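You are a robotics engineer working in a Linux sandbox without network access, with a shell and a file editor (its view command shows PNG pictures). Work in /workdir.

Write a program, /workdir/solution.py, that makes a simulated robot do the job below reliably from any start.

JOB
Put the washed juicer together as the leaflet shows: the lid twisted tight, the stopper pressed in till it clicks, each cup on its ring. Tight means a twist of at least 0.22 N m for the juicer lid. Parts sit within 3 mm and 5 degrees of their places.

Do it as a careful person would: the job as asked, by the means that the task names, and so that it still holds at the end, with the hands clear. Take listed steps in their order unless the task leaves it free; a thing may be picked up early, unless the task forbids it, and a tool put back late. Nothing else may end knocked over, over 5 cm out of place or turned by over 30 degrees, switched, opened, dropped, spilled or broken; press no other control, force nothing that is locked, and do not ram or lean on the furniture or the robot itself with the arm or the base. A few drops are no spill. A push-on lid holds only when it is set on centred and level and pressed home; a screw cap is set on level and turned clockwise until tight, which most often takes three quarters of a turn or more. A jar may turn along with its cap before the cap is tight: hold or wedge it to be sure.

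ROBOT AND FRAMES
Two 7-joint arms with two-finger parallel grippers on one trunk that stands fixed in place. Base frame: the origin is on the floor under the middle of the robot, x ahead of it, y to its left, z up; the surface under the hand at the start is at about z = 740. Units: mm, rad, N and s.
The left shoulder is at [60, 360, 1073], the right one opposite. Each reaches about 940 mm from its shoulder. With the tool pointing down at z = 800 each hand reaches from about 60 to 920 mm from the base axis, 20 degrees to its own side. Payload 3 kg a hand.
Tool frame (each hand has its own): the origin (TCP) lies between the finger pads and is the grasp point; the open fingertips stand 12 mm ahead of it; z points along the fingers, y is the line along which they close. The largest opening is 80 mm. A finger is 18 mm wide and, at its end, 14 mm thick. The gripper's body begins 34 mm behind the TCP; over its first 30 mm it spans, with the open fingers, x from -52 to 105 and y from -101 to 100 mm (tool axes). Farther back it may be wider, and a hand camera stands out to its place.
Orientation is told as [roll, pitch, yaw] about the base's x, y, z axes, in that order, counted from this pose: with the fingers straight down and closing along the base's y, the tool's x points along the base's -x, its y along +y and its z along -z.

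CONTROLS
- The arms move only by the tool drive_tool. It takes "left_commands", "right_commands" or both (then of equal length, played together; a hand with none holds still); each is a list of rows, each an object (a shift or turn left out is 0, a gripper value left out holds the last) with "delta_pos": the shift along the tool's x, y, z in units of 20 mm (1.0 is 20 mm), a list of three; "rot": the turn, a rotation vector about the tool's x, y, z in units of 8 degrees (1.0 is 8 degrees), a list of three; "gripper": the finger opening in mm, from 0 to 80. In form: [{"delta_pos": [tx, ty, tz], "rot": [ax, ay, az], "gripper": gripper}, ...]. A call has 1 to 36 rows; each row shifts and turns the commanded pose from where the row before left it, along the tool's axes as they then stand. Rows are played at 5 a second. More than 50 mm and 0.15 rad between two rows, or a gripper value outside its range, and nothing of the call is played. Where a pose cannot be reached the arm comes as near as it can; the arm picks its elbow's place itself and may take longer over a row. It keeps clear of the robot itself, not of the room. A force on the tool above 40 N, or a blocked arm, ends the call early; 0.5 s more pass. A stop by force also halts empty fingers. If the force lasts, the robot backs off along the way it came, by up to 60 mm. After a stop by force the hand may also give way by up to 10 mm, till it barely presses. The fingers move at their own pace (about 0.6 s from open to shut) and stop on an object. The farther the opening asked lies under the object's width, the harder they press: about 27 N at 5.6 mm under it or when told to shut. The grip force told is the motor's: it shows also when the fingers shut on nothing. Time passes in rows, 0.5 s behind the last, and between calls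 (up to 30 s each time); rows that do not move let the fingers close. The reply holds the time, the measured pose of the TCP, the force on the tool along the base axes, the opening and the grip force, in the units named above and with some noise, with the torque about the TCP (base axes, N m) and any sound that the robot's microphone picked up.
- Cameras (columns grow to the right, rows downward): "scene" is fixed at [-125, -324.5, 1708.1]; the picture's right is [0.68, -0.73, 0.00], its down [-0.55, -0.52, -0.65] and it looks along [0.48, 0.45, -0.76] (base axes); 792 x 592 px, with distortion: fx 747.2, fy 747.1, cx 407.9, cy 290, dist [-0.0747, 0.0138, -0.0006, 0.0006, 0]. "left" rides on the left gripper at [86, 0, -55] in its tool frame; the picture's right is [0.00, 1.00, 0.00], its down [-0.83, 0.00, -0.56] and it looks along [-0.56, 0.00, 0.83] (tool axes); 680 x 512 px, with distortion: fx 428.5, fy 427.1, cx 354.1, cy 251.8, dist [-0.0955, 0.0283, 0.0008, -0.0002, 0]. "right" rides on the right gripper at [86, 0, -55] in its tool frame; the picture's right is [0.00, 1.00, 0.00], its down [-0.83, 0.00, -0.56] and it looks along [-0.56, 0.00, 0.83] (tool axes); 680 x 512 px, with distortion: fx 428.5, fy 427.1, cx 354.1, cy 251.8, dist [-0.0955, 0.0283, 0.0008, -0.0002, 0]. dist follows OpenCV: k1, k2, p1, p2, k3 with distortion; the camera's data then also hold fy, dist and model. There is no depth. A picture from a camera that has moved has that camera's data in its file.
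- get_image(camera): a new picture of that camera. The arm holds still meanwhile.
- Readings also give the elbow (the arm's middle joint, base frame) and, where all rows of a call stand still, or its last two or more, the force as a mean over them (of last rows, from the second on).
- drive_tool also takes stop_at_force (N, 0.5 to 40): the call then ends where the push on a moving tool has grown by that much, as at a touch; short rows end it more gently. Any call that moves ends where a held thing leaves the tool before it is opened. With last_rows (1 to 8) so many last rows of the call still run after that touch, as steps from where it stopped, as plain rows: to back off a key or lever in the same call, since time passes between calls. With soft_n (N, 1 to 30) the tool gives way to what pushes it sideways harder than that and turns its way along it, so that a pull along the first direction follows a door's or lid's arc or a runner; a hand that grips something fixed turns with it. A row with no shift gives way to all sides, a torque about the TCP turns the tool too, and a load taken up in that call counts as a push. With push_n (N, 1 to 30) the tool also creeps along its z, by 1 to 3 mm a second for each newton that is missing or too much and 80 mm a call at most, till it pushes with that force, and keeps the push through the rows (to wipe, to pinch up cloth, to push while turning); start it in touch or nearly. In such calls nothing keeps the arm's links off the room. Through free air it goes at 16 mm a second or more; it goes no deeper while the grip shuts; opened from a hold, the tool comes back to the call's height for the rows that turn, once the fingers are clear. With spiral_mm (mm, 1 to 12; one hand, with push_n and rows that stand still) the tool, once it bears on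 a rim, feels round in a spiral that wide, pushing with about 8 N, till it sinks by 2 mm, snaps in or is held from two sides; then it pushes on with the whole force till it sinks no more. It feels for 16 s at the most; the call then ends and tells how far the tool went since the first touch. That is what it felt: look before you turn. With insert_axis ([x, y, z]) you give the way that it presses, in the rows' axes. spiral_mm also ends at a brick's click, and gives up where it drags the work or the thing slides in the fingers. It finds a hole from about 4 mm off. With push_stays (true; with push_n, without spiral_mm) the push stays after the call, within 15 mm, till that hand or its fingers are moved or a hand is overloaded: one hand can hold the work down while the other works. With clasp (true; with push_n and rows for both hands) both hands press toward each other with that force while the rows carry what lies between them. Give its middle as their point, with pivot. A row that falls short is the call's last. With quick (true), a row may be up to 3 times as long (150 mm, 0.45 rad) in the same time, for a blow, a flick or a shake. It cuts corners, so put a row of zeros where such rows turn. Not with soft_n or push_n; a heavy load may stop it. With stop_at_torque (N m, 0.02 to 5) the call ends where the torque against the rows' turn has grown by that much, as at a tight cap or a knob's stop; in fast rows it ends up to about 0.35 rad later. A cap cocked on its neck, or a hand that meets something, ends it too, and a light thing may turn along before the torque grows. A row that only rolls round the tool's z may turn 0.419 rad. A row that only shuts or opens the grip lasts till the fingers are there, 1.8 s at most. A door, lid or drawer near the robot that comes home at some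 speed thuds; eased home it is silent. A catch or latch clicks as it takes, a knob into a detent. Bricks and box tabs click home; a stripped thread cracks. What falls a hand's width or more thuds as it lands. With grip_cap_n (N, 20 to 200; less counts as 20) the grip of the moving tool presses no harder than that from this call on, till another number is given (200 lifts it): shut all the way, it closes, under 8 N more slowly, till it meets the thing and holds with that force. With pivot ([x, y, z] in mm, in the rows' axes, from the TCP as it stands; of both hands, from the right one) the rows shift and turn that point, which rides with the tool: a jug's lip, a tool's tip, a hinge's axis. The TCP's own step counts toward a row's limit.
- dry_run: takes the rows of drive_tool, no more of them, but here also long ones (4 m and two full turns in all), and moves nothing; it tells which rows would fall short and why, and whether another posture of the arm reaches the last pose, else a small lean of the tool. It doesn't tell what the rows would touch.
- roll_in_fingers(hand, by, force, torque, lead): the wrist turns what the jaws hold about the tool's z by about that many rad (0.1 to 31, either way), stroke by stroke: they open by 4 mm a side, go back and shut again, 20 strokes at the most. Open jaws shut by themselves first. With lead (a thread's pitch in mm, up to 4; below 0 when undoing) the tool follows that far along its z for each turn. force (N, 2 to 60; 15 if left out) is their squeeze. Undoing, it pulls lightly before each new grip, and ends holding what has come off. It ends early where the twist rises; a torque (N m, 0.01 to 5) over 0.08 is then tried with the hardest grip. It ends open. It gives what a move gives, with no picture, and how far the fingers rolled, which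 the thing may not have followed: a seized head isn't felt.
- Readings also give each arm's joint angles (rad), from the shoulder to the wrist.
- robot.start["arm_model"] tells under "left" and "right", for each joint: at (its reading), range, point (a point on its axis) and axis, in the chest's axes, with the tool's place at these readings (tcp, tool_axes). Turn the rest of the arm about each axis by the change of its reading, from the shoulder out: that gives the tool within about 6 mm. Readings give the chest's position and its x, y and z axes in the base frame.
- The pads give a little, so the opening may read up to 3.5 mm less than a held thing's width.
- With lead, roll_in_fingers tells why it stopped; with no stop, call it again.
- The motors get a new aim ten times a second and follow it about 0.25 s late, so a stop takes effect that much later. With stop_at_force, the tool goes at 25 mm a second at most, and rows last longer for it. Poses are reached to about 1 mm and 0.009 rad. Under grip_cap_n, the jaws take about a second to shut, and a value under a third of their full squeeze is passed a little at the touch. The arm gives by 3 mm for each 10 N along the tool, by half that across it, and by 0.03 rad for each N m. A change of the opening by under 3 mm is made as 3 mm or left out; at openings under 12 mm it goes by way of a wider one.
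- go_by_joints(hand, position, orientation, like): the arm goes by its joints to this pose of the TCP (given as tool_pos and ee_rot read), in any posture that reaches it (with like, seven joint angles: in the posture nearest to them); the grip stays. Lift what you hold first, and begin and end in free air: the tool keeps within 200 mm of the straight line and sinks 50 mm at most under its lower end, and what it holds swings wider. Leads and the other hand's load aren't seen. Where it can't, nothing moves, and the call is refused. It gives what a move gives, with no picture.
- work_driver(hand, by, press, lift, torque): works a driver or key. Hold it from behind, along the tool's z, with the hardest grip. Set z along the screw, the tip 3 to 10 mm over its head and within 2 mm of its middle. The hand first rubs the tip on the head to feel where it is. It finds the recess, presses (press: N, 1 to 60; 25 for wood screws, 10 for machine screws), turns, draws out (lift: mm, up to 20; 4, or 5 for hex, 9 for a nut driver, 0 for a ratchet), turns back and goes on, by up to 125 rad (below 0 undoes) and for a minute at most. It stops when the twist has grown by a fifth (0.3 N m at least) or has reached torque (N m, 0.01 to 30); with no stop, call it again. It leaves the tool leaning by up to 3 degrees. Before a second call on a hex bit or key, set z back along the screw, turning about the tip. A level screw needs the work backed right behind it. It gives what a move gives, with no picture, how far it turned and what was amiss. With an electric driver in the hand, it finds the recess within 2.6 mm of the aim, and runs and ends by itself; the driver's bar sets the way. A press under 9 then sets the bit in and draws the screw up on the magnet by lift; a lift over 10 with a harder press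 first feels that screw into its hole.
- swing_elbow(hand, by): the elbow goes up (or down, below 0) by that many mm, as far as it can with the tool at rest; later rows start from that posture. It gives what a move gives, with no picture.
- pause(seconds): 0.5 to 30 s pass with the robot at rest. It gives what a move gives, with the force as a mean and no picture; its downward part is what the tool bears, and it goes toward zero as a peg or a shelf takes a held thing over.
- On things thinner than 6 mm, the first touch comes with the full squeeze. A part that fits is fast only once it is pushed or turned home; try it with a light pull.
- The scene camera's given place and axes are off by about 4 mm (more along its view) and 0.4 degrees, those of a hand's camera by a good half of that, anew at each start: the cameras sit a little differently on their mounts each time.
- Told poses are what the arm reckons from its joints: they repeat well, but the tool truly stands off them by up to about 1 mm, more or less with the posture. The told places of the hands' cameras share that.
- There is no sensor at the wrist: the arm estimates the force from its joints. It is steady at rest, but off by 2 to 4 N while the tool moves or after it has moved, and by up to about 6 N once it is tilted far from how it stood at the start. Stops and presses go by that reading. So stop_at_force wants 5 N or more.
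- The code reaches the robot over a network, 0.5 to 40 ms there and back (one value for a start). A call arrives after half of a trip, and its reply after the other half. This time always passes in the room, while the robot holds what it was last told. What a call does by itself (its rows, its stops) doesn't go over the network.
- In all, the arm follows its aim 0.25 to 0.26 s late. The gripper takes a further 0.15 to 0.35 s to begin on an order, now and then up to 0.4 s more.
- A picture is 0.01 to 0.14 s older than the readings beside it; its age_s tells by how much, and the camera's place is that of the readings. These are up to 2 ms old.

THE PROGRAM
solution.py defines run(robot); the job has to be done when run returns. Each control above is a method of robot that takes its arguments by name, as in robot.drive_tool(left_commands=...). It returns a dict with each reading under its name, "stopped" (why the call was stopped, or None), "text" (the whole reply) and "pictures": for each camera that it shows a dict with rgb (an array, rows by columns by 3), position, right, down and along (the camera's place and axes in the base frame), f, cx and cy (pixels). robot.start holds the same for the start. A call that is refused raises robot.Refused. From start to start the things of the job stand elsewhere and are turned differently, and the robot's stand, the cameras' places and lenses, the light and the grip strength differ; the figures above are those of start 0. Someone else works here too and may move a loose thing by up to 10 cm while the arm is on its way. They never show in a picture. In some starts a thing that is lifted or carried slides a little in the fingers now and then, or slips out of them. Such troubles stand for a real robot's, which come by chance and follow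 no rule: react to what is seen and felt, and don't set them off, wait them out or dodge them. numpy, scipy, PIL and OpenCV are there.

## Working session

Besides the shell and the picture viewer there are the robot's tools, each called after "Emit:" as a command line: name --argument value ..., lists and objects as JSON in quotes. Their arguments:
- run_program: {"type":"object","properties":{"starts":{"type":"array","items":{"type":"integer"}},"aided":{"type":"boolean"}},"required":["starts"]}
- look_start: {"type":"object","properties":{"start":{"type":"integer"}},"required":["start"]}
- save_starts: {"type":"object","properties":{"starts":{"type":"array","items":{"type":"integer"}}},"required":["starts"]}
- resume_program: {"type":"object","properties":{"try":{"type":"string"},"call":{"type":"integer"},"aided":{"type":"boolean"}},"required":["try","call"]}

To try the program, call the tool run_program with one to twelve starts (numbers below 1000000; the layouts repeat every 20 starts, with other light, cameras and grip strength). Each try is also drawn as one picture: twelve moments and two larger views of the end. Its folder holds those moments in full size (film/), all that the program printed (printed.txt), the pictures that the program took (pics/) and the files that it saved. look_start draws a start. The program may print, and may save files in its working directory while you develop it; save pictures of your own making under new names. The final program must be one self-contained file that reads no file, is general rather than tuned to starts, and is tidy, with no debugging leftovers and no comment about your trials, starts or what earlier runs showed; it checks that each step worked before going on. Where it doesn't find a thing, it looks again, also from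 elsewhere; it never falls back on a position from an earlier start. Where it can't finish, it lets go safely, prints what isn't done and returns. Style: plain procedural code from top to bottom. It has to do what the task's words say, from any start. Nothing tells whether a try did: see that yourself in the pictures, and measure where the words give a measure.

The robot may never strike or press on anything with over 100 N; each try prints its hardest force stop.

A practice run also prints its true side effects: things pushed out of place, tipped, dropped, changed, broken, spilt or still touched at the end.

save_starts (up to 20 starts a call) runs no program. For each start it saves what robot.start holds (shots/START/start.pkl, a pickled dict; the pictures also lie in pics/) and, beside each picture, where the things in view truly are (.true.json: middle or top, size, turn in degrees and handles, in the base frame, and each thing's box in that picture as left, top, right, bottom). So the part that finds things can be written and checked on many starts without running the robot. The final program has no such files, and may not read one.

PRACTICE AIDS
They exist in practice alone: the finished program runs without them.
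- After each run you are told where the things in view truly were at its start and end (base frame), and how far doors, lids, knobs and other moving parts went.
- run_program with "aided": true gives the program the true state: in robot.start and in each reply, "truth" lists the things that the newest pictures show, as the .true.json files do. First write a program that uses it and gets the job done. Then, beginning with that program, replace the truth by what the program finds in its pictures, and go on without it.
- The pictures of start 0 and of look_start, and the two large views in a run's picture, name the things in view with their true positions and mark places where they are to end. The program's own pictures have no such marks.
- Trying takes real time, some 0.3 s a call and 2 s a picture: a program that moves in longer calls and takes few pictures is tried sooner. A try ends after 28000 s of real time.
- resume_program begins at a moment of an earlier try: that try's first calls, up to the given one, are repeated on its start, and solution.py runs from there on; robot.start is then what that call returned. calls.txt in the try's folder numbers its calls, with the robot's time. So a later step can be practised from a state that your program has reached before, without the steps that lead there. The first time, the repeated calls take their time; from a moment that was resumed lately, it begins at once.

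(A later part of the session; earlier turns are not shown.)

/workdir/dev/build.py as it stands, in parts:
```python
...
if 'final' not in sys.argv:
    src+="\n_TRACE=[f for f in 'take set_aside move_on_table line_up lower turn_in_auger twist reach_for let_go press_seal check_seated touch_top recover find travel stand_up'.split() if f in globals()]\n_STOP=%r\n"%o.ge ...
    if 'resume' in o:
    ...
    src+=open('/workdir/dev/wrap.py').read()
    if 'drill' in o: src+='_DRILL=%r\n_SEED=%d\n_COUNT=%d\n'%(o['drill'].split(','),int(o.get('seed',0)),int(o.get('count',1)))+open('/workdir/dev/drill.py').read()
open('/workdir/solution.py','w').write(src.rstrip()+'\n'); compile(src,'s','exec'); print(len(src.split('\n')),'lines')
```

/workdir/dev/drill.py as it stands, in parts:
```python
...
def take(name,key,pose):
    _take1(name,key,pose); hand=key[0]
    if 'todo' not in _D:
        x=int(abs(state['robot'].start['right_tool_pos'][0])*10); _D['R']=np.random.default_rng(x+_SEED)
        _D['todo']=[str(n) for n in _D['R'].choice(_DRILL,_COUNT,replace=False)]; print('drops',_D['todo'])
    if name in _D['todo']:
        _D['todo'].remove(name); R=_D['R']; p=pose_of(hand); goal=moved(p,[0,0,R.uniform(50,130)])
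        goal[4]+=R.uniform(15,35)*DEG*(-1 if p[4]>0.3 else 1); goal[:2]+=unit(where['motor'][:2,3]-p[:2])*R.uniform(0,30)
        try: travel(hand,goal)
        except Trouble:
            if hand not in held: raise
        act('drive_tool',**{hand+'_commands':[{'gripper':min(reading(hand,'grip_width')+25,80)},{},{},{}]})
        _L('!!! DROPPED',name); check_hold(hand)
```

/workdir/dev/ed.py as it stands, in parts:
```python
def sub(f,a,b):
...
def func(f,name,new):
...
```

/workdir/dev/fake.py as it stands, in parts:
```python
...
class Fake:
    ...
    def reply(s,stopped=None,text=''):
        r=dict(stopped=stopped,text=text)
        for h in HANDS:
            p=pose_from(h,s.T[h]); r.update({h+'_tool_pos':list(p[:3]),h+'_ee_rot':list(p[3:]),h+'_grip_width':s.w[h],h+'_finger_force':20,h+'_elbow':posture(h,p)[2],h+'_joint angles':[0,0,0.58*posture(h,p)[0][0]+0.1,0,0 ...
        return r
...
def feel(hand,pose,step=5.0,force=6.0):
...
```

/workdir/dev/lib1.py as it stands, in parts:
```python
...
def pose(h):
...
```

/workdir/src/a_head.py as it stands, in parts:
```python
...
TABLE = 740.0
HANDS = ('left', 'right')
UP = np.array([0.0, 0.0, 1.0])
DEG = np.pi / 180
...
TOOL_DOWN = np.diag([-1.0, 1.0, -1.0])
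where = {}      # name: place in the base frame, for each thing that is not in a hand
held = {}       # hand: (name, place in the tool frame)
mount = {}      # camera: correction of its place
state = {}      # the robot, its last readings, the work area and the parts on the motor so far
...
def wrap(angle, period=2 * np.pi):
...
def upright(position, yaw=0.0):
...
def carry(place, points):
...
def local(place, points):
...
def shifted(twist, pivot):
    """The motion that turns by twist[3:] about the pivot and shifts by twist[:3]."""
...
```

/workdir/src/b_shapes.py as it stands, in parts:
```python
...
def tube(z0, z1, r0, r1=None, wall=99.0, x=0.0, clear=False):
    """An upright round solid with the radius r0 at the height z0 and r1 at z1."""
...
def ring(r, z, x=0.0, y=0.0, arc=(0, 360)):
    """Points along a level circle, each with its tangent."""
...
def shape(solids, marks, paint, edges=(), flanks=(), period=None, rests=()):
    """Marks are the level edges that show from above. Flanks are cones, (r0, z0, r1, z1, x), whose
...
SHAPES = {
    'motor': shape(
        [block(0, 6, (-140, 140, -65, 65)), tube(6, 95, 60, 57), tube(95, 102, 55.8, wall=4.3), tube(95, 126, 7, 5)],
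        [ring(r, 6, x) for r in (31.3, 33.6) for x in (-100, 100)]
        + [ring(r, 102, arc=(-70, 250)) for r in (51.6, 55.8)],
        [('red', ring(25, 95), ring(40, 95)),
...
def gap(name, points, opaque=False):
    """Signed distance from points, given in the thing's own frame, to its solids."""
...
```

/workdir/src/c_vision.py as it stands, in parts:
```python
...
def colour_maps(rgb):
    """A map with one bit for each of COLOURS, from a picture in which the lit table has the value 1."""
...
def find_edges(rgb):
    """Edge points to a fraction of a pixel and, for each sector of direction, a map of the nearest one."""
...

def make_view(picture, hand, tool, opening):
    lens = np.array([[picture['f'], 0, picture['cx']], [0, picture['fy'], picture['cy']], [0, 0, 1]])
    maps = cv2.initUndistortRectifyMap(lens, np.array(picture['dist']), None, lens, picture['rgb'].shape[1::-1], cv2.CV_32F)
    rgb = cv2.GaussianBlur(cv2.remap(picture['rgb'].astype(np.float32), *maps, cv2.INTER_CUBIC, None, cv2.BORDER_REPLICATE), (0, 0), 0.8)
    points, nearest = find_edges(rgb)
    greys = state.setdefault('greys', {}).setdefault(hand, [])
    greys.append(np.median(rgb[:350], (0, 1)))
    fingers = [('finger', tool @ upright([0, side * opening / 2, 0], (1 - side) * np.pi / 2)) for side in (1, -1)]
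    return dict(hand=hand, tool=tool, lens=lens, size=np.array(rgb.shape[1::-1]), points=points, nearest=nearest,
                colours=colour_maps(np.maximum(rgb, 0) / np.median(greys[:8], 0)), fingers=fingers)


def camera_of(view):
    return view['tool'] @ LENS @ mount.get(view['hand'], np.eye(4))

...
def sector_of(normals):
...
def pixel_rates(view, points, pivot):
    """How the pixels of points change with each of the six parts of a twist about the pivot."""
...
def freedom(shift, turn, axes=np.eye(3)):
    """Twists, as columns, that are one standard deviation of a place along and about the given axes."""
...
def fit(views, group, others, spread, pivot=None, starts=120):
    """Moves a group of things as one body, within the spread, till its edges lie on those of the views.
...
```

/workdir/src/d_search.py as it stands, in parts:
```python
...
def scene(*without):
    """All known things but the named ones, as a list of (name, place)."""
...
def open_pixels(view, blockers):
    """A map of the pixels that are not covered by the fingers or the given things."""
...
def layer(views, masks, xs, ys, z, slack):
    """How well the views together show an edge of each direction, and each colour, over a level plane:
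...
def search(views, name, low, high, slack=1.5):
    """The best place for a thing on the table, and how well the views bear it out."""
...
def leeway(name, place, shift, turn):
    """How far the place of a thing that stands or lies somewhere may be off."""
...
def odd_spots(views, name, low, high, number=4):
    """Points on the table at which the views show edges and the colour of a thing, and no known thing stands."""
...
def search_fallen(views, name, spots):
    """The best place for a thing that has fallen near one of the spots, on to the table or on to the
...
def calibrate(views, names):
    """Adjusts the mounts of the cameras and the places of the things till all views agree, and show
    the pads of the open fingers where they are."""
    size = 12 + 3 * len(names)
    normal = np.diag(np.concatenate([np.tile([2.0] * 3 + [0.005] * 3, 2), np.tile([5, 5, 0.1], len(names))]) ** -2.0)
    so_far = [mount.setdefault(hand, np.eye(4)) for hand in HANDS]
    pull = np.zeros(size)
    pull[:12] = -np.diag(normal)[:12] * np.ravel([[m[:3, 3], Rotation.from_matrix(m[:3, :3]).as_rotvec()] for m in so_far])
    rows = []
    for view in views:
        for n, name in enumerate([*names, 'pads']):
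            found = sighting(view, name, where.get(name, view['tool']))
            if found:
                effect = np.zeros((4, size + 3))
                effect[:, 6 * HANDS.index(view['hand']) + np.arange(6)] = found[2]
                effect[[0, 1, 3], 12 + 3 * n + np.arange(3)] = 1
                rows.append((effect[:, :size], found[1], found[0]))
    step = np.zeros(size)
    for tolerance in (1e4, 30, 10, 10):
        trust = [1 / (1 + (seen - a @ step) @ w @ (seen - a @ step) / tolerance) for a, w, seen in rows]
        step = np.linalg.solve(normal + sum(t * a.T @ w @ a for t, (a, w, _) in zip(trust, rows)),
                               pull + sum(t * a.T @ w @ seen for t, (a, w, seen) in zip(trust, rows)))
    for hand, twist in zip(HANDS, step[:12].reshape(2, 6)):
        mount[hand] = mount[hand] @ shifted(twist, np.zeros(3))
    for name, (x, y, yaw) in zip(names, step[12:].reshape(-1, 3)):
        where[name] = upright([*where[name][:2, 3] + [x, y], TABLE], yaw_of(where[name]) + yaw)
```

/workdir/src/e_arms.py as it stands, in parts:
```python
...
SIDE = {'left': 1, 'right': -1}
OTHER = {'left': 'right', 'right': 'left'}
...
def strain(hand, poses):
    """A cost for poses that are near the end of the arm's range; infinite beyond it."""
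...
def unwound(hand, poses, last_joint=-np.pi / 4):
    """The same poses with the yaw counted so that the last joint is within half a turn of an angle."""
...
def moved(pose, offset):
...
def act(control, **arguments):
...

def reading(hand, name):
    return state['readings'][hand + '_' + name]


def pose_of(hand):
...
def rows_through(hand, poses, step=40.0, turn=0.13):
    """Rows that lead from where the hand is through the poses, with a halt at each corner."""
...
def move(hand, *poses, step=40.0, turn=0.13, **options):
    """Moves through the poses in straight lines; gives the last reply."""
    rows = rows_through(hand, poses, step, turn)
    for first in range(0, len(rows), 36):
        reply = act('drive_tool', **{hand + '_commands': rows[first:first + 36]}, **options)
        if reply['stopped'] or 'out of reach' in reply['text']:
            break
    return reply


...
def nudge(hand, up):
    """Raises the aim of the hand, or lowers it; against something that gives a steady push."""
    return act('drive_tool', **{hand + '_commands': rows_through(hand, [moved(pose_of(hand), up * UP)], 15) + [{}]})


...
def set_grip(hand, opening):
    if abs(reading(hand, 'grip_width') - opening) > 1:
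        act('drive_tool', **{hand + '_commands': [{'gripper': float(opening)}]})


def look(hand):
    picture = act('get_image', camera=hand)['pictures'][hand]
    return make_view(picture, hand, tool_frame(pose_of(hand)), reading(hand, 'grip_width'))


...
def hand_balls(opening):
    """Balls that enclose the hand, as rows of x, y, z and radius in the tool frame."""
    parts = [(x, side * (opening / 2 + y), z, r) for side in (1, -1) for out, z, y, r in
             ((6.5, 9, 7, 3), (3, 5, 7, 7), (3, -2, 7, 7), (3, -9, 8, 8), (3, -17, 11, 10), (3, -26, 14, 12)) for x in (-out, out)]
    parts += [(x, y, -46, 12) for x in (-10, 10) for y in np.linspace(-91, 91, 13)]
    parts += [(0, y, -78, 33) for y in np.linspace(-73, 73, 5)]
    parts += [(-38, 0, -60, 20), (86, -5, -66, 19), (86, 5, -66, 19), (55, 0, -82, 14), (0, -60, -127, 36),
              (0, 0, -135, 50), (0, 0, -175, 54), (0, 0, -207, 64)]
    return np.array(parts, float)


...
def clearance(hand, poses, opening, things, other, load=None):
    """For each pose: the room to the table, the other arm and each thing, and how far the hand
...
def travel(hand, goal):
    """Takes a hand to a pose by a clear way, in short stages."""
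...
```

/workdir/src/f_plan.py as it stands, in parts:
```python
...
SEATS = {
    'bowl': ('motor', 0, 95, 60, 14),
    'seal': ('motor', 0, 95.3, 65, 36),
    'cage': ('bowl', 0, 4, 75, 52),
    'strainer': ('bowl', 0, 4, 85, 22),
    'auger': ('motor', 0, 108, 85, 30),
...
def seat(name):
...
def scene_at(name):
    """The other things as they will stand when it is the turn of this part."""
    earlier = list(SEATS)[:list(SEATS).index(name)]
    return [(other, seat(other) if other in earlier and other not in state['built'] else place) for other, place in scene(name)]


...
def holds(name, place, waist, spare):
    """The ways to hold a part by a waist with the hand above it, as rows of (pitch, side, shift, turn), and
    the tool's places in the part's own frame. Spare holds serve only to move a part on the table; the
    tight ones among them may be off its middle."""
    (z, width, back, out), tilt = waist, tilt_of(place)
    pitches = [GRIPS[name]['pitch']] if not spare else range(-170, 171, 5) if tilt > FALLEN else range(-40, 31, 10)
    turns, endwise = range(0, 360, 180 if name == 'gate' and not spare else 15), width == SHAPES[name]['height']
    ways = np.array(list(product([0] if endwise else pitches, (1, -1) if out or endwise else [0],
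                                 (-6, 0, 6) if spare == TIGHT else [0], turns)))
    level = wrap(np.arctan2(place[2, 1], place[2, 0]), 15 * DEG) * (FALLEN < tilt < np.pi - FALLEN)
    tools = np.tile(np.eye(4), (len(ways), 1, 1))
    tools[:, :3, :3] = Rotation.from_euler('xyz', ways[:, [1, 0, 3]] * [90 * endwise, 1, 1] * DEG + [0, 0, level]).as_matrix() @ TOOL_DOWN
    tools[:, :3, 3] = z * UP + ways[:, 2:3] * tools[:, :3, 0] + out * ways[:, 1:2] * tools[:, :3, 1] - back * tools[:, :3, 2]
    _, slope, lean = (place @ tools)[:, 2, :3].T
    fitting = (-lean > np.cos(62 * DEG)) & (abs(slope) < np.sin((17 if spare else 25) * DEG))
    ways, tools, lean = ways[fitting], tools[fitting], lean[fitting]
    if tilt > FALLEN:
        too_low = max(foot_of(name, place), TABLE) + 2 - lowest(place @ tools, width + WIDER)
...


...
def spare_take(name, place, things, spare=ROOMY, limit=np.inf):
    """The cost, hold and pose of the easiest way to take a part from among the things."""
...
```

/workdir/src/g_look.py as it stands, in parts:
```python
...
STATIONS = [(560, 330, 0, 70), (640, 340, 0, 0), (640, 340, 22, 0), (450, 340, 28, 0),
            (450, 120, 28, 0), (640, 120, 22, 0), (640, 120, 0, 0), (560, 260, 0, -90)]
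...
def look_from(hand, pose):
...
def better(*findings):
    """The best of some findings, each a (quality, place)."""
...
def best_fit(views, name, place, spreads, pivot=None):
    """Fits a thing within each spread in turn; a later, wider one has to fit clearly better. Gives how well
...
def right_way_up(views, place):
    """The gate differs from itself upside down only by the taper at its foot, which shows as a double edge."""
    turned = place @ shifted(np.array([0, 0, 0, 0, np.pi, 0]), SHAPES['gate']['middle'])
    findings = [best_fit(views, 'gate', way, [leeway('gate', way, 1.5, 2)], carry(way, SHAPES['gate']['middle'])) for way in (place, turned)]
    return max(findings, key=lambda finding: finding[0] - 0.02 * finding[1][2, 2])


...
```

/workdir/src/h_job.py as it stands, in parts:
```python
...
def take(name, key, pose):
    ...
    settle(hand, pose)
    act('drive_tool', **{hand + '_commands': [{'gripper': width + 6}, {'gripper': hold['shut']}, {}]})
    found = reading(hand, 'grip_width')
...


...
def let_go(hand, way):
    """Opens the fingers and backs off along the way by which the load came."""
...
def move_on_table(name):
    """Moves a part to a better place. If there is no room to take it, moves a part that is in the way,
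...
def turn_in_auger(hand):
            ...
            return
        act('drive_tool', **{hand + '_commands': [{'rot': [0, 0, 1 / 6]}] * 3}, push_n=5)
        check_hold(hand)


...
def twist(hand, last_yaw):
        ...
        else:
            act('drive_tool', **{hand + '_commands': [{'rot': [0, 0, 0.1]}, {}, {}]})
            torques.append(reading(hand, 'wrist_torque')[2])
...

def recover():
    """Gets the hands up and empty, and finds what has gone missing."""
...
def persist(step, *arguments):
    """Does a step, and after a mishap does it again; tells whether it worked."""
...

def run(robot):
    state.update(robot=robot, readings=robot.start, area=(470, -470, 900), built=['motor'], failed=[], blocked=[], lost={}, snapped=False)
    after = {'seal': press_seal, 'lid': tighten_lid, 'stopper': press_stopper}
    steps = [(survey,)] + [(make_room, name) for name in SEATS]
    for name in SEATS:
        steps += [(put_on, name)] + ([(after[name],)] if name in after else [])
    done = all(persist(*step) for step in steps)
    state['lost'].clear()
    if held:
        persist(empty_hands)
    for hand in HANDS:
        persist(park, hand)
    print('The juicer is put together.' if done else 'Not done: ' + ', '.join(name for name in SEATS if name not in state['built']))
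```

```bash
cd /workdir && awk 'length>120{print FILENAME":"FNR": "length}' src/*.py | wc -l; awk 'length>120{print FILENAME":"FNR": "$0}' src/*.py | cut -c5-; python -m pyflakes --version 2>&1 | head -1; cat dev/ed.py
```

```text
34
b_shapes.py:75:          ('dark', [(x, -80.6, 28) for x in (56, 66, 86, 156)]), ('light', [(x, -80.6, 28) for x in (-110, -95, 10, 30)])],
b_shapes.py:96:         [tube(0, 4, 12, wall=3.5), tube(4, 12, 17.7, wall=9.2)], [ring(18.1, 11.3), ring(8.5, 11.8)], [('white', ring(13, 12))],
b_shapes.py:105:         [tube(0, 11.5, 5.8), tube(11.5, 21.5, 11), tube(21.5, 24, 11, 9)], [ring(11.1, 21.6)], [('orange', ring(7, 24))],
b_shapes.py:139:             (9, 49, -6, 9, 49, 9), (9, 39, 9.2, 9, 50, 9.2), (9, 48.7, -5.9, -9, 48.7, -5.9), (-9, 40, -5.6, -9, 49, -5.6))],
c_vision.py:46:     maps = cv2.initUndistortRectifyMap(lens, np.array(picture['dist']), None, lens, picture['rgb'].shape[1::-1], cv2.CV_32F)
c_vision.py:47:     rgb = cv2.GaussianBlur(cv2.remap(picture['rgb'].astype(np.float32), *maps, cv2.INTER_CUBIC, None, cv2.BORDER_REPLICATE), (0, 0), 0.8)
c_vision.py:127:     moves = [0.1 * axis + 0 * points for axis in np.eye(3)] + [np.cross(1e-3 * axis, points - pivot) for axis in np.eye(3)]
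c_vision.py:144:     return dict(view=view, pixels=pixels, normals=normals, sectors=sector_of(normals), rates=pixel_rates(view, points, pivot),
c_vision.py:192:                 normal = normal + (trust @ (rates[:, :, None] * rates[:, None]).reshape(len(rates), -1)).reshape(-1, size, size)
d_search.py:112:     shown = layer(views, [open_pixels(view, scene(name)) for view in views], xs, ys, TABLE + 0.7 * model['radius'], 3.0) / 255
d_search.py:140:                 result = fit(near, [(name, place)], scene(name), leeway(name, place, 3, 4), carry(place, model['middle']))
d_search.py:170:     pull[:12] = -np.diag(normal)[:12] * np.ravel([[m[:3, 3], Rotation.from_matrix(m[:3, :3]).as_rotvec()] for m in so_far])
e_arms.py:155:              ((6.5, 9, 7, 3), (3, 5, 7, 7), (3, -2, 7, 7), (3, -9, 8, 8), (3, -17, 11, 10), (3, -26, 14, 12)) for x in (-out, out)]
e_arms.py:210:     hubs = [(start + goal)[:2] / 2, [480, 200 * SIDE[hand]], [0.5 * min(start[0], goal[0]) + 180, (start + goal)[1] / 2]]
e_arms.py:258:             act('go_by_joints', hand=hand, position=pose[:3].tolist(), orientation=wrap(pose[3:]).tolist(), like=joints.tolist())
f_plan.py:66:     return [(other, seat(other) if other in earlier and other not in state['built'] else place) for other, place in scene(name)]
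f_plan.py:110:     tools[:, :3, :3] = Rotation.from_euler('xyz', ways[:, [1, 0, 3]] * [90 * endwise, 1, 1] * DEG + [0, 0, level]).as_matrix() @ TOOL_DOWN
f_plan.py:111:     tools[:, :3, 3] = z * UP + ways[:, 2:3] * tools[:, :3, 0] + out * ways[:, 1:2] * tools[:, :3, 1] - back * tools[:, :3, 2]
f_plan.py:131:     pads = np.array([[(x, side * max(width / 2 - 1.5, 0), z) for x in range(-8, 9, 2) for z in range(-9, 12, 2)] for side in (1, -1)])
f_plan.py:185:     room = np.min(room + [np.linalg.norm(spots - spot, axis=1) - 20 for spot in state['blocked']], 0) - SHAPES[name]['radius']
f_plan.py:239:     turns = np.array([[0, 0, 0, *turn] for turn in product(range(-26, 27, 13), (-25, 0, 25, 50), range(0, 360, 20))]) * DEG
f_plan.py:242:         room = [min(gap(other, local(place, skin + far * way + 2 * UP)).min() for other, place in others) for far in range(0, 61, 15)]
g_look.py:22:         poses = np.array([[x, SIDE[hand] * y, LOOK_HEIGHT, 0, pitch * DEG, SIDE[hand] * yaw * DEG] for x, y, pitch, yaw in STATIONS])
g_look.py:41:     return [look_from(hand, pose) for cost, _, pose in sorted(stations[hand], key=lambda station: station[1]) if cost < 900]
g_look.py:75:     return better(search(views, name, low, high), search_fallen(views, name, [*spots, *odd_spots(views, name, low, high)]))
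g_look.py:81:     findings = [best_fit(views, 'gate', way, [leeway('gate', way, 1.5, 2)], carry(way, SHAPES['gate']['middle'])) for way in (place, turned)]
g_look.py:159:     spreads = [freedom([along, 0.8, 0.8], [0.7, 0.7, 3 * turn], axes), freedom([along, 0.8, 7], [0.7, 1.2, 3 * turn], axes),
h_job.py:53:     if not on_wall and not hold['shut'] and all(abs(found + 1 - waist[1]) > max(2.8, 0.09 * waist[1]) for waist in hold['waists']):
h_job.py:131:         for other, place in sorted(scene(name, *state['built']), key=lambda thing: np.linalg.norm((thing[1] - where[name])[:2, 3]))[:3]:
h_job.py:132:             if other in SEATS and spare_take(name, where[name], scene(name, other))[1] and spare_take(other, place, scene(other))[1]:
h_job.py:153:         if key and (tries or takes[key][0] < 180 or takes[key][0] < spare_take(name, where[name], scene(name))[0] + 180):
h_job.py:219:             torques = [0.0] if act('drive_tool', **{hand + '_commands': rows}, push_n=5, stop_at_torque=0.4)['stopped'] else []
h_job.py:399:     state.update(robot=robot, readings=robot.start, area=(470, -470, 900), built=['motor'], failed=[], blocked=[], lost={}, snapped=False)
h_job.py:410:     print('The juicer is put together.' if done else 'Not done: ' + ', '.join(name for name in SEATS if name not in state['built']))
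python3.13: No module named pyflakes
def sub(f,a,b):
    import glob
    f=glob.glob('/workdir/src/%s_*.py'%f[0])[0]
    s=open(f).read(); assert s.count(a)==1,(f,a,s.count(a)); open(f,'w').write(s.replace(a,b))
def func(f,name,new):
    import glob,re
    f=glob.glob('/workdir/src/%s_*.py'%f[0])[0]
    s=open(f).read(); m=re.search(r'^def %s\(.*?(?=^\S|\Z)'%name,s.replace('\ndef %s('%name,'\ndef %s('%name),re.S|re.M)
    i=s.index('def %s('%name) if s.startswith('def %s('%name) else s.index('\ndef %s('%name)+1
    m=re.search(r'\n\n\n|\n*\Z',s[i:]); j=i+m.start()
    open(f,'w').write(s[:i]+new.strip('\n')+s[j:])
```

```bash
cd /workdir/dev && export OMP_NUM_THREADS=1 OPENBLAS_NUM_THREADS=1 && cp -r ../src ../src_bak_0640 && cat > _e.py <<'EOF'
from ed import *
sub('b','''('dark', [(x, -80.6, 28) for x in (56, 66, 86, 156)]), ('light', [(x, -80.6, 28) for x in (-110, -95, 10, 30)])],''',
'''('dark', [(x, -80.6, 28) for x in (56, 66, 86, 156)]),
         ('light', [(x, -80.6, 28) for x in (-110, -95, 10, 30)])],''')
sub('b','''wall=9.2)], [ring(18.1, 11.3), ring(8.5, 11.8)], [('white', ring(13, 12))],
''','''wall=9.2)],
        [ring(18.1, 11.3), ring(8.5, 11.8)], [('white', ring(13, 12))],
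''')
sub('b','''tube(21.5, 24, 11, 9)], [ring(11.1, 21.6)], [('orange', ring(7, 24))],
''','''tube(21.5, 24, 11, 9)],
        [ring(11.1, 21.6)], [('orange', ring(7, 24))],
''')
sub('b','''(9, 39, 9.2, 9, 50, 9.2), (9, 48.7, -5.9''','''(9, 39, 9.2, 9, 50, 9.2),
            (9, 48.7, -5.9''')
func('c','make_view','''def make_view(picture, hand, tool, opening):
    """What is kept of a picture: its edges and colours without distortion, and where it was taken."""
    lens = np.array([[picture['f'], 0, picture['cx']], [0, picture['fy'], picture['cy']], [0, 0, 1]])
    size = picture['rgb'].shape[1::-1]
    maps = cv2.initUndistortRectifyMap(lens, np.array(picture['dist']), None, lens, size, cv2.CV_32F)
    rgb = cv2.remap(picture['rgb'].astype(np.float32), *maps, cv2.INTER_CUBIC, None, cv2.BORDER_REPLICATE)
    rgb = cv2.GaussianBlur(rgb, (0, 0), 0.8)
    points, nearest = find_edges(rgb)
    greys = state.setdefault('greys', {}).setdefault(hand, [])
    greys.append(np.median(rgb[:350], (0, 1)))
    fingers = [('finger', tool @ upright([0, side * opening / 2, 0], (1 - side) * np.pi / 2)) for side in (1, -1)]
    return dict(hand=hand, tool=tool, lens=lens, size=np.array(size), points=points, nearest=nearest,
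                colours=colour_maps(np.maximum(rgb, 0) / np.median(greys[:8], 0)), fingers=fingers)
''')
sub('c','''for axis in np.eye(3)] + [np.cross(1e-3 * axis''','''for axis in np.eye(3)]
    moves += [np.cross(1e-3 * axis''')
sub('c','''sectors=sector_of(normals), rates=pixel_rates(view, points, pivot),
                slack=np.hypot(0.8, 0.25 * view['lens'][0, 0] / depth), colours=colours[spot_free],
                spots=project''','''sectors=sector_of(normals),
                rates=pixel_rates(view, points, pivot), slack=np.hypot(0.8, 0.25 * view['lens'][0, 0] / depth),
                colours=colours[spot_free], spots=project''')
sub('c','''                normal = normal + (trust @ (rates[:, :, None] * rates[:, None]).reshape(len(rates), -1)).reshape(-1, size, size)
''','''                normal = normal + np.tensordot(trust, rates[:, :, None] * rates[:, None], 1)
''')
sub('d','''    shown = layer(views, [open_pixels(view, scene(name)) for view in views], xs''','''    masks = [open_pixels(view, scene(name)) for view in views]
    shown = layer(views, masks, xs''')
sub('d','''                result = fit(near, [(name, place)], scene(name), leeway(name, place, 3, 4), carry(place, model['middle']))
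''','''                middle = carry(place, model['middle'])
                result = fit(near, [(name, place)], scene(name), leeway(name, place, 3, 4), middle)
''')
sub('d','''    so_far = [mount.setdefault(hand, np.eye(4)) for hand in HANDS]
    pull = np.zeros(size)
    pull[:12] = -np.diag(normal)[:12] * np.ravel([[m[:3, 3], Rotation.from_matrix(m[:3, :3]).as_rotvec()] for m in so_far])
''','''    mounts = [mount.setdefault(hand, np.eye(4)) for hand in HANDS]
    so_far = np.ravel([[place[:3, 3], Rotation.from_matrix(place[:3, :3]).as_rotvec()] for place in mounts])
    pull = -normal[:, :12] @ so_far
''')
sub('e','''    parts = [(x, side * (opening / 2 + y), z, r) for side in (1, -1) for out, z, y, r in
             ((6.5, 9, 7, 3), (3, 5, 7, 7), (3, -2, 7, 7), (3, -9, 8, 8), (3, -17, 11, 10), (3, -26, 14, 12)) for x in (-out, out)]
''','''    finger = ((6.5, 7, 9, 3), (3, 7, 5, 7), (3, 7, -2, 7), (3, 8, -9, 8), (3, 11, -17, 10), (3, 14, -26, 12))
    parts = [(a * x, b * (opening / 2 + y), z, r) for x, y, z, r in finger for a in (1, -1) for b in (1, -1)]
''')
sub('e','''    hubs = [(start + goal)[:2] / 2, [480, 200 * SIDE[hand]], [0.5 * min(start[0], goal[0]) + 180, (start + goal)[1] / 2]]
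''','''    halfway = (start + goal)[:2] / 2
    hubs = [halfway, [480, 200 * SIDE[hand]], [0.5 * min(start[0], goal[0]) + 180, halfway[1]]]
''')
sub('e','''orientation=wrap(pose[3:]).tolist(), like=''','''orientation=wrap(pose[3:]).tolist(),
                like=''')
sub('f','''    earlier = list(SEATS)[:list(SEATS).index(name)]
    return [(other, seat(other) if other in earlier and other not in state['built'] else place) for other, place in scene(name)]
''','''    earlier = set(list(SEATS)[:list(SEATS).index(name)]) - set(state['built'])
    return [(other, seat(other) if other in earlier else place) for other, place in scene(name)]
''')
sub('f','''    tools = np.tile(np.eye(4), (len(ways), 1, 1))
    tools[:, :3, :3] = Rotation.from_euler('xyz', ways[:, [1, 0, 3]] * [90 * endwise, 1, 1] * DEG + [0, 0, level]).as_matrix() @ TOOL_DOWN
    tools[:, :3, 3] = z * UP + ways[:, 2:3] * tools[:, :3, 0] + out * ways[:, 1:2] * tools[:, :3, 1] - back * tools[:, :3, 2]
''','''    angles = ways[:, [1, 0, 3]] * [90 * endwise, 1, 1] * DEG + [0, 0, level]
    axes = Rotation.from_euler('xyz', angles).as_matrix() @ TOOL_DOWN
    tools = np.tile(np.eye(4), (len(ways), 1, 1))
    tools[:, :3, :3] = axes
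    tools[:, :3, 3] = z * UP + ways[:, 2:3] * axes[..., 0] + out * ways[:, 1:2] * axes[..., 1] - back * axes[..., 2]
''')
sub('f','''    pads = np.array([[(x, side * max(width / 2 - 1.5, 0), z) for x in range(-8, 9, 2) for z in range(-9, 12, 2)] for side in (1, -1)])
''','''    pad = np.array(list(product(range(-8, 9, 2), [max(width / 2 - 1.5, 0)], range(-9, 12, 2))))
    pads = np.array([pad, pad * [1, -1, 1]])
''')
sub('f','''    room = np.min(room + [np.linalg.norm(spots - spot, axis=1) - 20 for spot in state['blocked']], 0) - SHAPES[name]['radius']
''','''    room += [np.linalg.norm(spots - spot, axis=1) - 20 for spot in state['blocked']]
    room = np.min(room, 0) - SHAPES[name]['radius']
''')
sub('f','''    turns = np.array([[0, 0, 0, *turn] for turn in product(range(-26, 27, 13), (-25, 0, 25, 50), range(0, 360, 20))]) * DEG
''','''    turns = np.array(list(product([0], [0], [0], range(-26, 27, 13), (-25, 0, 25, 50), range(0, 360, 20)))) * DEG
''')
sub('f','''for other, place in others) for far in range(0, 61, 15)]''','''for other, place in others)
                for far in range(0, 61, 15)]''')
sub('g','''SIDE[hand] * yaw * DEG] for x, y, pitch, yaw in STATIONS])''','''SIDE[hand] * yaw * DEG]
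                          for x, y, pitch, yaw in STATIONS])''')
sub('g','''    return [look_from(hand, pose) for cost, _, pose in sorted(stations[hand], key=lambda station: station[1]) if cost < 900]
''','''    in_turn = sorted(stations[hand], key=lambda station: station[1])
    return [look_from(hand, pose) for cost, _, pose in in_turn if cost < 900]
''')
sub('g','''    return better(search(views, name, low, high), search_fallen(views, name, [*spots, *odd_spots(views, name, low, high)]))
''','''    spots = [*spots, *odd_spots(views, name, low, high)]
    return better(search(views, name, low, high), search_fallen(views, name, spots))
''')
sub('g','''    turned = place @ shifted(np.array([0, 0, 0, 0, np.pi, 0]), SHAPES['gate']['middle'])
    findings = [best_fit(views, 'gate', way, [leeway('gate', way, 1.5, 2)], carry(way, SHAPES['gate']['middle'])) for way in (place, turned)]
''','''    middle = SHAPES['gate']['middle']
    ways = [place, place @ shifted(np.array([0, 0, 0, 0, np.pi, 0]), middle)]
    findings = [best_fit(views, 'gate', way, [leeway('gate', way, 1.5, 2)], carry(way, middle)) for way in ways]
''')
sub('g','''[0.7, 0.7, 3 * turn], axes), freedom([along, 0.8, 7]''','''[0.7, 0.7, 3 * turn], axes),
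               freedom([along, 0.8, 7]''')
sub('h','''    if not on_wall and not hold['shut'] and all(abs(found + 1 - waist[1]) > max(2.8, 0.09 * waist[1]) for waist in hold['waists']):
''','''    as_expected = any(abs(found + 1 - waist[1]) <= max(2.8, 0.09 * waist[1]) for waist in hold['waists'])
    if not (as_expected or on_wall or hold['shut']):
''')
sub('h','''        for other, place in sorted(scene(name, *state['built']), key=lambda thing: np.linalg.norm((thing[1] - where[name])[:2, 3]))[:3]:
            if other in SEATS and spare_take(name, where[name], scene(name, other))[1] and spare_take(other, place, scene(other))[1]:
                return move_on_table(other)
''','''        loose = [thing for thing in scene(name, *state['built']) if thing[0] in SEATS]
        for other, place in sorted(loose, key=lambda thing: np.linalg.norm((thing[1] - where[name])[:2, 3]))[:3]:
            if spare_take(name, where[name], scene(name, other))[1] and spare_take(other, place, scene(other))[1]:
                return move_on_table(other)
''')
sub('h','''        if key and (tries or takes[key][0] < 180 or takes[key][0] < spare_take(name, where[name], scene(name))[0] + 180):
''','''        surplus = takes[key][0] - 180 if key else np.inf
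        if key and (tries or surplus < 0 or surplus < spare_take(name, where[name], scene(name))[0]):
''')
sub('h','''            torques = [0.0] if act('drive_tool', **{hand + '_commands': rows}, push_n=5, stop_at_torque=0.4)['stopped'] else []
''','''            torques = [0.0] if drive(hand, rows, push_n=5, stop_at_torque=0.4)['stopped'] else []
''')
sub('e','''def reading(hand, name):''','''def drive(hand, rows, **options):
    return act('drive_tool', **{hand + '_commands': rows}, **options)


def reading(hand, name):''')
sub('e','''act('drive_tool', **{hand + '_commands': rows[first:first + 36]}, **options)''','''drive(hand, rows[first:first + 36], **options)''')
sub('e','''    return act('drive_tool', **{hand + '_commands': rows_through(hand, [moved(pose_of(hand), up * UP)], 15) + [{}]})''','''    drive(hand, rows_through(hand, [moved(pose_of(hand), up * UP)], 15) + [{}])''')
sub('e','''act('drive_tool', **{hand + '_commands': [{'gripper': float(opening)}]})''','''drive(hand, [{'gripper': float(opening)}])''')
sub('h','''act('drive_tool', **{hand + '_commands': [{'gripper': width + 6}, {'gripper': hold['shut']}, {}]})''','''drive(hand, [{'gripper': width + 6}, {'gripper': hold['shut']}, {}])''')
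sub('h','''act('drive_tool', **{hand + '_commands': [{'rot': [0, 0, 1 / 6]}] * 3}, push_n=5)''','''drive(hand, [{'rot': [0, 0, 1 / 6]}] * 3, push_n=5)''')
sub('h','''act('drive_tool', **{hand + '_commands': [{'rot': [0, 0, 0.1]}, {}, {}]})''','''drive(hand, [{'rot': [0, 0, 0.1]}, {}, {}])''')
sub('h','''def recover():''','''def put_down(hand):
    """The last resort for a load that cannot be set aside: lowers it till it touches, and lets it go."""
    top = pose_of(hand)
    feel(hand, np.array([*top[:2], TABLE + 15, *top[3:]]))
    let_go(hand, [top, top, pose_of(hand)])


def recover():''')
func('h','run','''def run(robot):
    for store in (where, held, mount, state):
        store.clear()
    state.update(robot=robot, readings=robot.start, area=(470, -470, 900), built=['motor'], failed=[], blocked=[],
                 lost={}, snapped=False)
    after = {'seal': ('press the seal down', press_seal), 'lid': ('twist the lid tight', tighten_lid),
             'stopper': ('press the stopper in', press_stopper)}
    steps = [('find the parts', survey)] + [('get at the ' + name, make_room, name) for name in SEATS]
    for name in SEATS:
        steps.append(('put the %s on' % name, put_on, name))
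        if name in after:
            steps.append(after[name])
    while steps and persist(*steps[0][1:]):
        steps.pop(0)
    state['lost'].clear()
    if held and not persist(empty_hands):
        for hand in list(held):
            persist(put_down, hand)
    for hand in HANDS:
        persist(park, hand)
    print('Not done: ' + ', '.join(step[0] for step in steps) if steps else 'The juicer is put together.')
''')
EOF
python _e.py && sed -i "s/h+'_joint angles':\[0,0,0.58\*posture(h,p)\[0\]\[0\]+0.1,0,0,0,0\]/h+'_joint angles':[0,0,0.58*posture(h,p)[0][0]+0.1,0,0,0,-0.785]/" fake.py && python build.py && awk 'length>120{print FILENAME":"FNR": "$0}' ../src/*.py; (time python fake.py $(seq 20 2 39) > /tmp/f1.txt 2>&1 &) ; python fake.py $(seq 21 2 39) > /tmp/f2.txt 2>&1; sleep 20; tail -n 30 /tmp/f1.txt /tmp/f2.txt | cut -c1-200
```

```text
1904 lines
==> /tmp/f1.txt <==
20 bow:l6 sea:l53 cag:l83 str:l26 aug:l74 lid:l22 RELAY( gat:l12 ->[542, -75]) gat:r19 sto:l121 hop:r6 pus:l24 pul:r35 jui:l39 [The juicer is put together.] l0/280 r0/270 rows 1376 11s
22 bow:l9 sea:l294 cag:l10 str:l12 aug:l24 lid:r6 RELAY( gat:r16 ->[631, -166]) gat:r11 sto:l74 hop:r12 pus:r13 pul:r41 jui:l43 [The juicer is put together.] l0/269 r4/280 rows 1460 12s
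24 bow:l6 sea:l73 cag:l17 str:l24 aug:r44 lid:r6 RELAY( gat:l16 ->[383, -100]) gat:r30 sto:r23 hop:r7 pus:r32 pul:r35 jui:l48 [The juicer is put together.] l0/280 r0/270 rows 1447 10s
26 RELAY( gat:r10 ->[470, 218]) bow:l9 sea:r210 cag:r32 str:l52 aug:r50 lid:r6 gat:r116 sto:l44 hop:r39 pus:r45 pul:r35 jui:l38 [The juicer is put together.] l0/270 r0/270 rows 1497 11s
28 bow:l10 sea:l79 cag:l12 str:l37 aug:l27 lid:r6 gat:r98 sto:l25 hop:r8 pus:l49 pul:r35 jui:l36 [The juicer is put together.] l0/270 r25/270 rows 1358 8s
30 RELAY( gat:r321 ->[451, 234]) bow:l9 sea:r78 cag:l77 str:l79 aug:r53 lid:r12 gat:r146 sto:l34 hop:r60 pus:r20 pul:r38 jui:l38 [The juicer is put together.] l0/270 r0/270 rows 1502 10s
32 RELAY( bow:l1659 ->[792, 399]) bow:l8 sea:l53 cag:l10 str:l22 RELAY( aug:r22 ->[512, -21]) aug:l23 RELAY( lid:r9 ->[532, 139]) lid:l6 gat:r36 RELAY( sto:r15 ->[612, -21]) sto:l13 RELAY( hop:r6 ->[5
34 bow:l6 sea:l70 cag:l37 str:l25 aug:r38 lid:r6 RELAY( gat:l24 ->[439, -112]) gat:r28 sto:l25 hop:r7 pus:r37 pul:r37 jui:l80 [The juicer is put together.] l0/280 r0/270 rows 1440 9s
36 bow:l7 sea:r95 cag:l21 str:l7 aug:r40 lid:r6 gat:r35 sto:l60 hop:r22 pus:r19 pul:r36 jui:l35 [The juicer is put together.] l0/270 r0/270 rows 1373 9s
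38 bow:l10 sea:l46 cag:l40 str:l31 aug:r27 lid:r6 gat:r32 sto:l51 hop:r9 pus:r34 pul:r35 jui:l41 [The juicer is put together.] l0/269 r0/270 rows 1299 8s

==> /tmp/f2.txt <==
21 bow:l5 sea:l84 cag:l72 str:l32 aug:l73 lid:r6 RELAY( gat:l5 ->[382, -88]) gat:r45 sto:l189 hop:r26 pus:l24 pul:r35 jui:l38 [The juicer is put together.] l0/270 r0/280 rows 1431 12s
23 bow:l7 sea:r67 cag:l49 str:l30 aug:r45 lid:r46 gat:r20 RELAY( sto:l53 ->[597, 270]) sto:l22 hop:r9 pus:r18 pul:r38 jui:l38 [The juicer is put together.] l0/280 r0/270 rows 1375 10s
25 RELAY( gat:r374 ->[492, -202]) bow:l5 sea:r86 cag:l9 str:l18 aug:l24 lid:r6 gat:r33 sto:l32 hop:r7 pus:r38 pul:r36 jui:l35 [The juicer is put together.] l0/270 r0/270 rows 1475 13s
27 bow:l9 sea:l65 cag:l60 str:l34 RELAY( aug:r94 ->[401, -136]) aug:r47 lid:r6 RELAY( gat:r39 ->[341, -56]) gat:r38 RELAY( sto:l297 ->[581, 264]) sto:l23 hop:r19 pus:r25 pul:r35 jui:l38 [The juicer is
29 bow:l31 sea:l47 cag:l9 str:l20 aug:l47 lid:r6 gat:r101 sto:l19 hop:r48 pus:l150 pul:r40 jui:l41 [The juicer is put together.] l0/280 r68/270 rows 1440 9s
31 bow:l9 sea:r76 cag:l50 str:l55 aug:r71 lid:r6 RELAY( gat:l162 ->[410, 167]) gat:r83 sto:l42 hop:r9 pus:r15 pul:r35 jui:l38 [The juicer is put together.] l0/270 r0/270 rows 1447 9s
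33 RELAY( sto:r32 ->[625, -203]) bow:l9 sea:r230 cag:l23 str:l64 aug:r47 lid:r9 gat:r119 sto:r21 hop:r25 pus:r7 pul:r37 jui:l35 [The juicer is put together.] l0/270 r0/270 rows 1535 10s
35 bow:l16 sea:r38 cag:l79 str:l33 aug:r73 lid:r12 RELAY( gat:r21 ->[481, -179]) gat:r36 sto:l40 hop:r15 pus:l14 pul:r35 jui:l43 [The juicer is put together.] l0/270 r0/270 rows 1522 9s
37 bow:l13 sea:l88 cag:l9 str:l18 aug:r47 lid:r6 RELAY( gat:r16 ->[472, -121]) gat:l39 sto:r123 hop:r50 pus:r7 pul:r36 RELAY( jui:l23 ->[472, -121]) jui:r39 [The juicer is put together.] l0/280 r0/270
39 bow:l14 sea:l91 cag:l29 str:l76 aug:r70 lid:r6 RELAY( gat:r53 ->[492, -188]) gat:r24 sto:l19 hop:r11 pus:l10 pul:r38 jui:l39 [The juicer is put together.] l0/270 r0/270 rows 1411 9s
real	1m47.543s
user	1m45.490s
sys	0m1.350s
```

```bash
cd /workdir/dev && export OMP_NUM_THREADS=1 OPENBLAS_NUM_THREADS=1 && python - <<'EOF'
s=open('drill.py').read()
s=s.replace("""        try: travel(hand,goal)""","""        if _SEED>=100:
            for k in range(300):
                g=carry(where['motor'],np.array([R.uniform(-110,110),R.choice([-1,1])*R.uniform(85,130),0])); g[2]=TABLE+5
                if g[0]<where['motor'][0,3] or min(gap(o,local(q,g)) for o,q in scene())<20: continue
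                P=unwound(hand,[[g[0],g[1],z,0,pt*DEG,y*DEG] for z in range(770,1000,15) for y in (0,180,90,-90) for pt in (0,20)])
                ok=(clearance(hand,P,reading(hand,'grip_width')+25,scene(),pose_of(OTHER[hand]),held[hand])[0].min(1)>8)&(strain(hand,P)<200)
                if ok.any(): goal=P[ok.argmax()]; break
        try: travel(hand,goal)""")
open('drill.py','w').write(s)
s=open('build.py').read()
s=s.replace("find travel stand_up","find travel shove put_down")
open('build.py','w').write(s)
EOF
python build.py drill=seal seed=100 count=1 "stop=put_on cage"
```

```text
1930 lines
```

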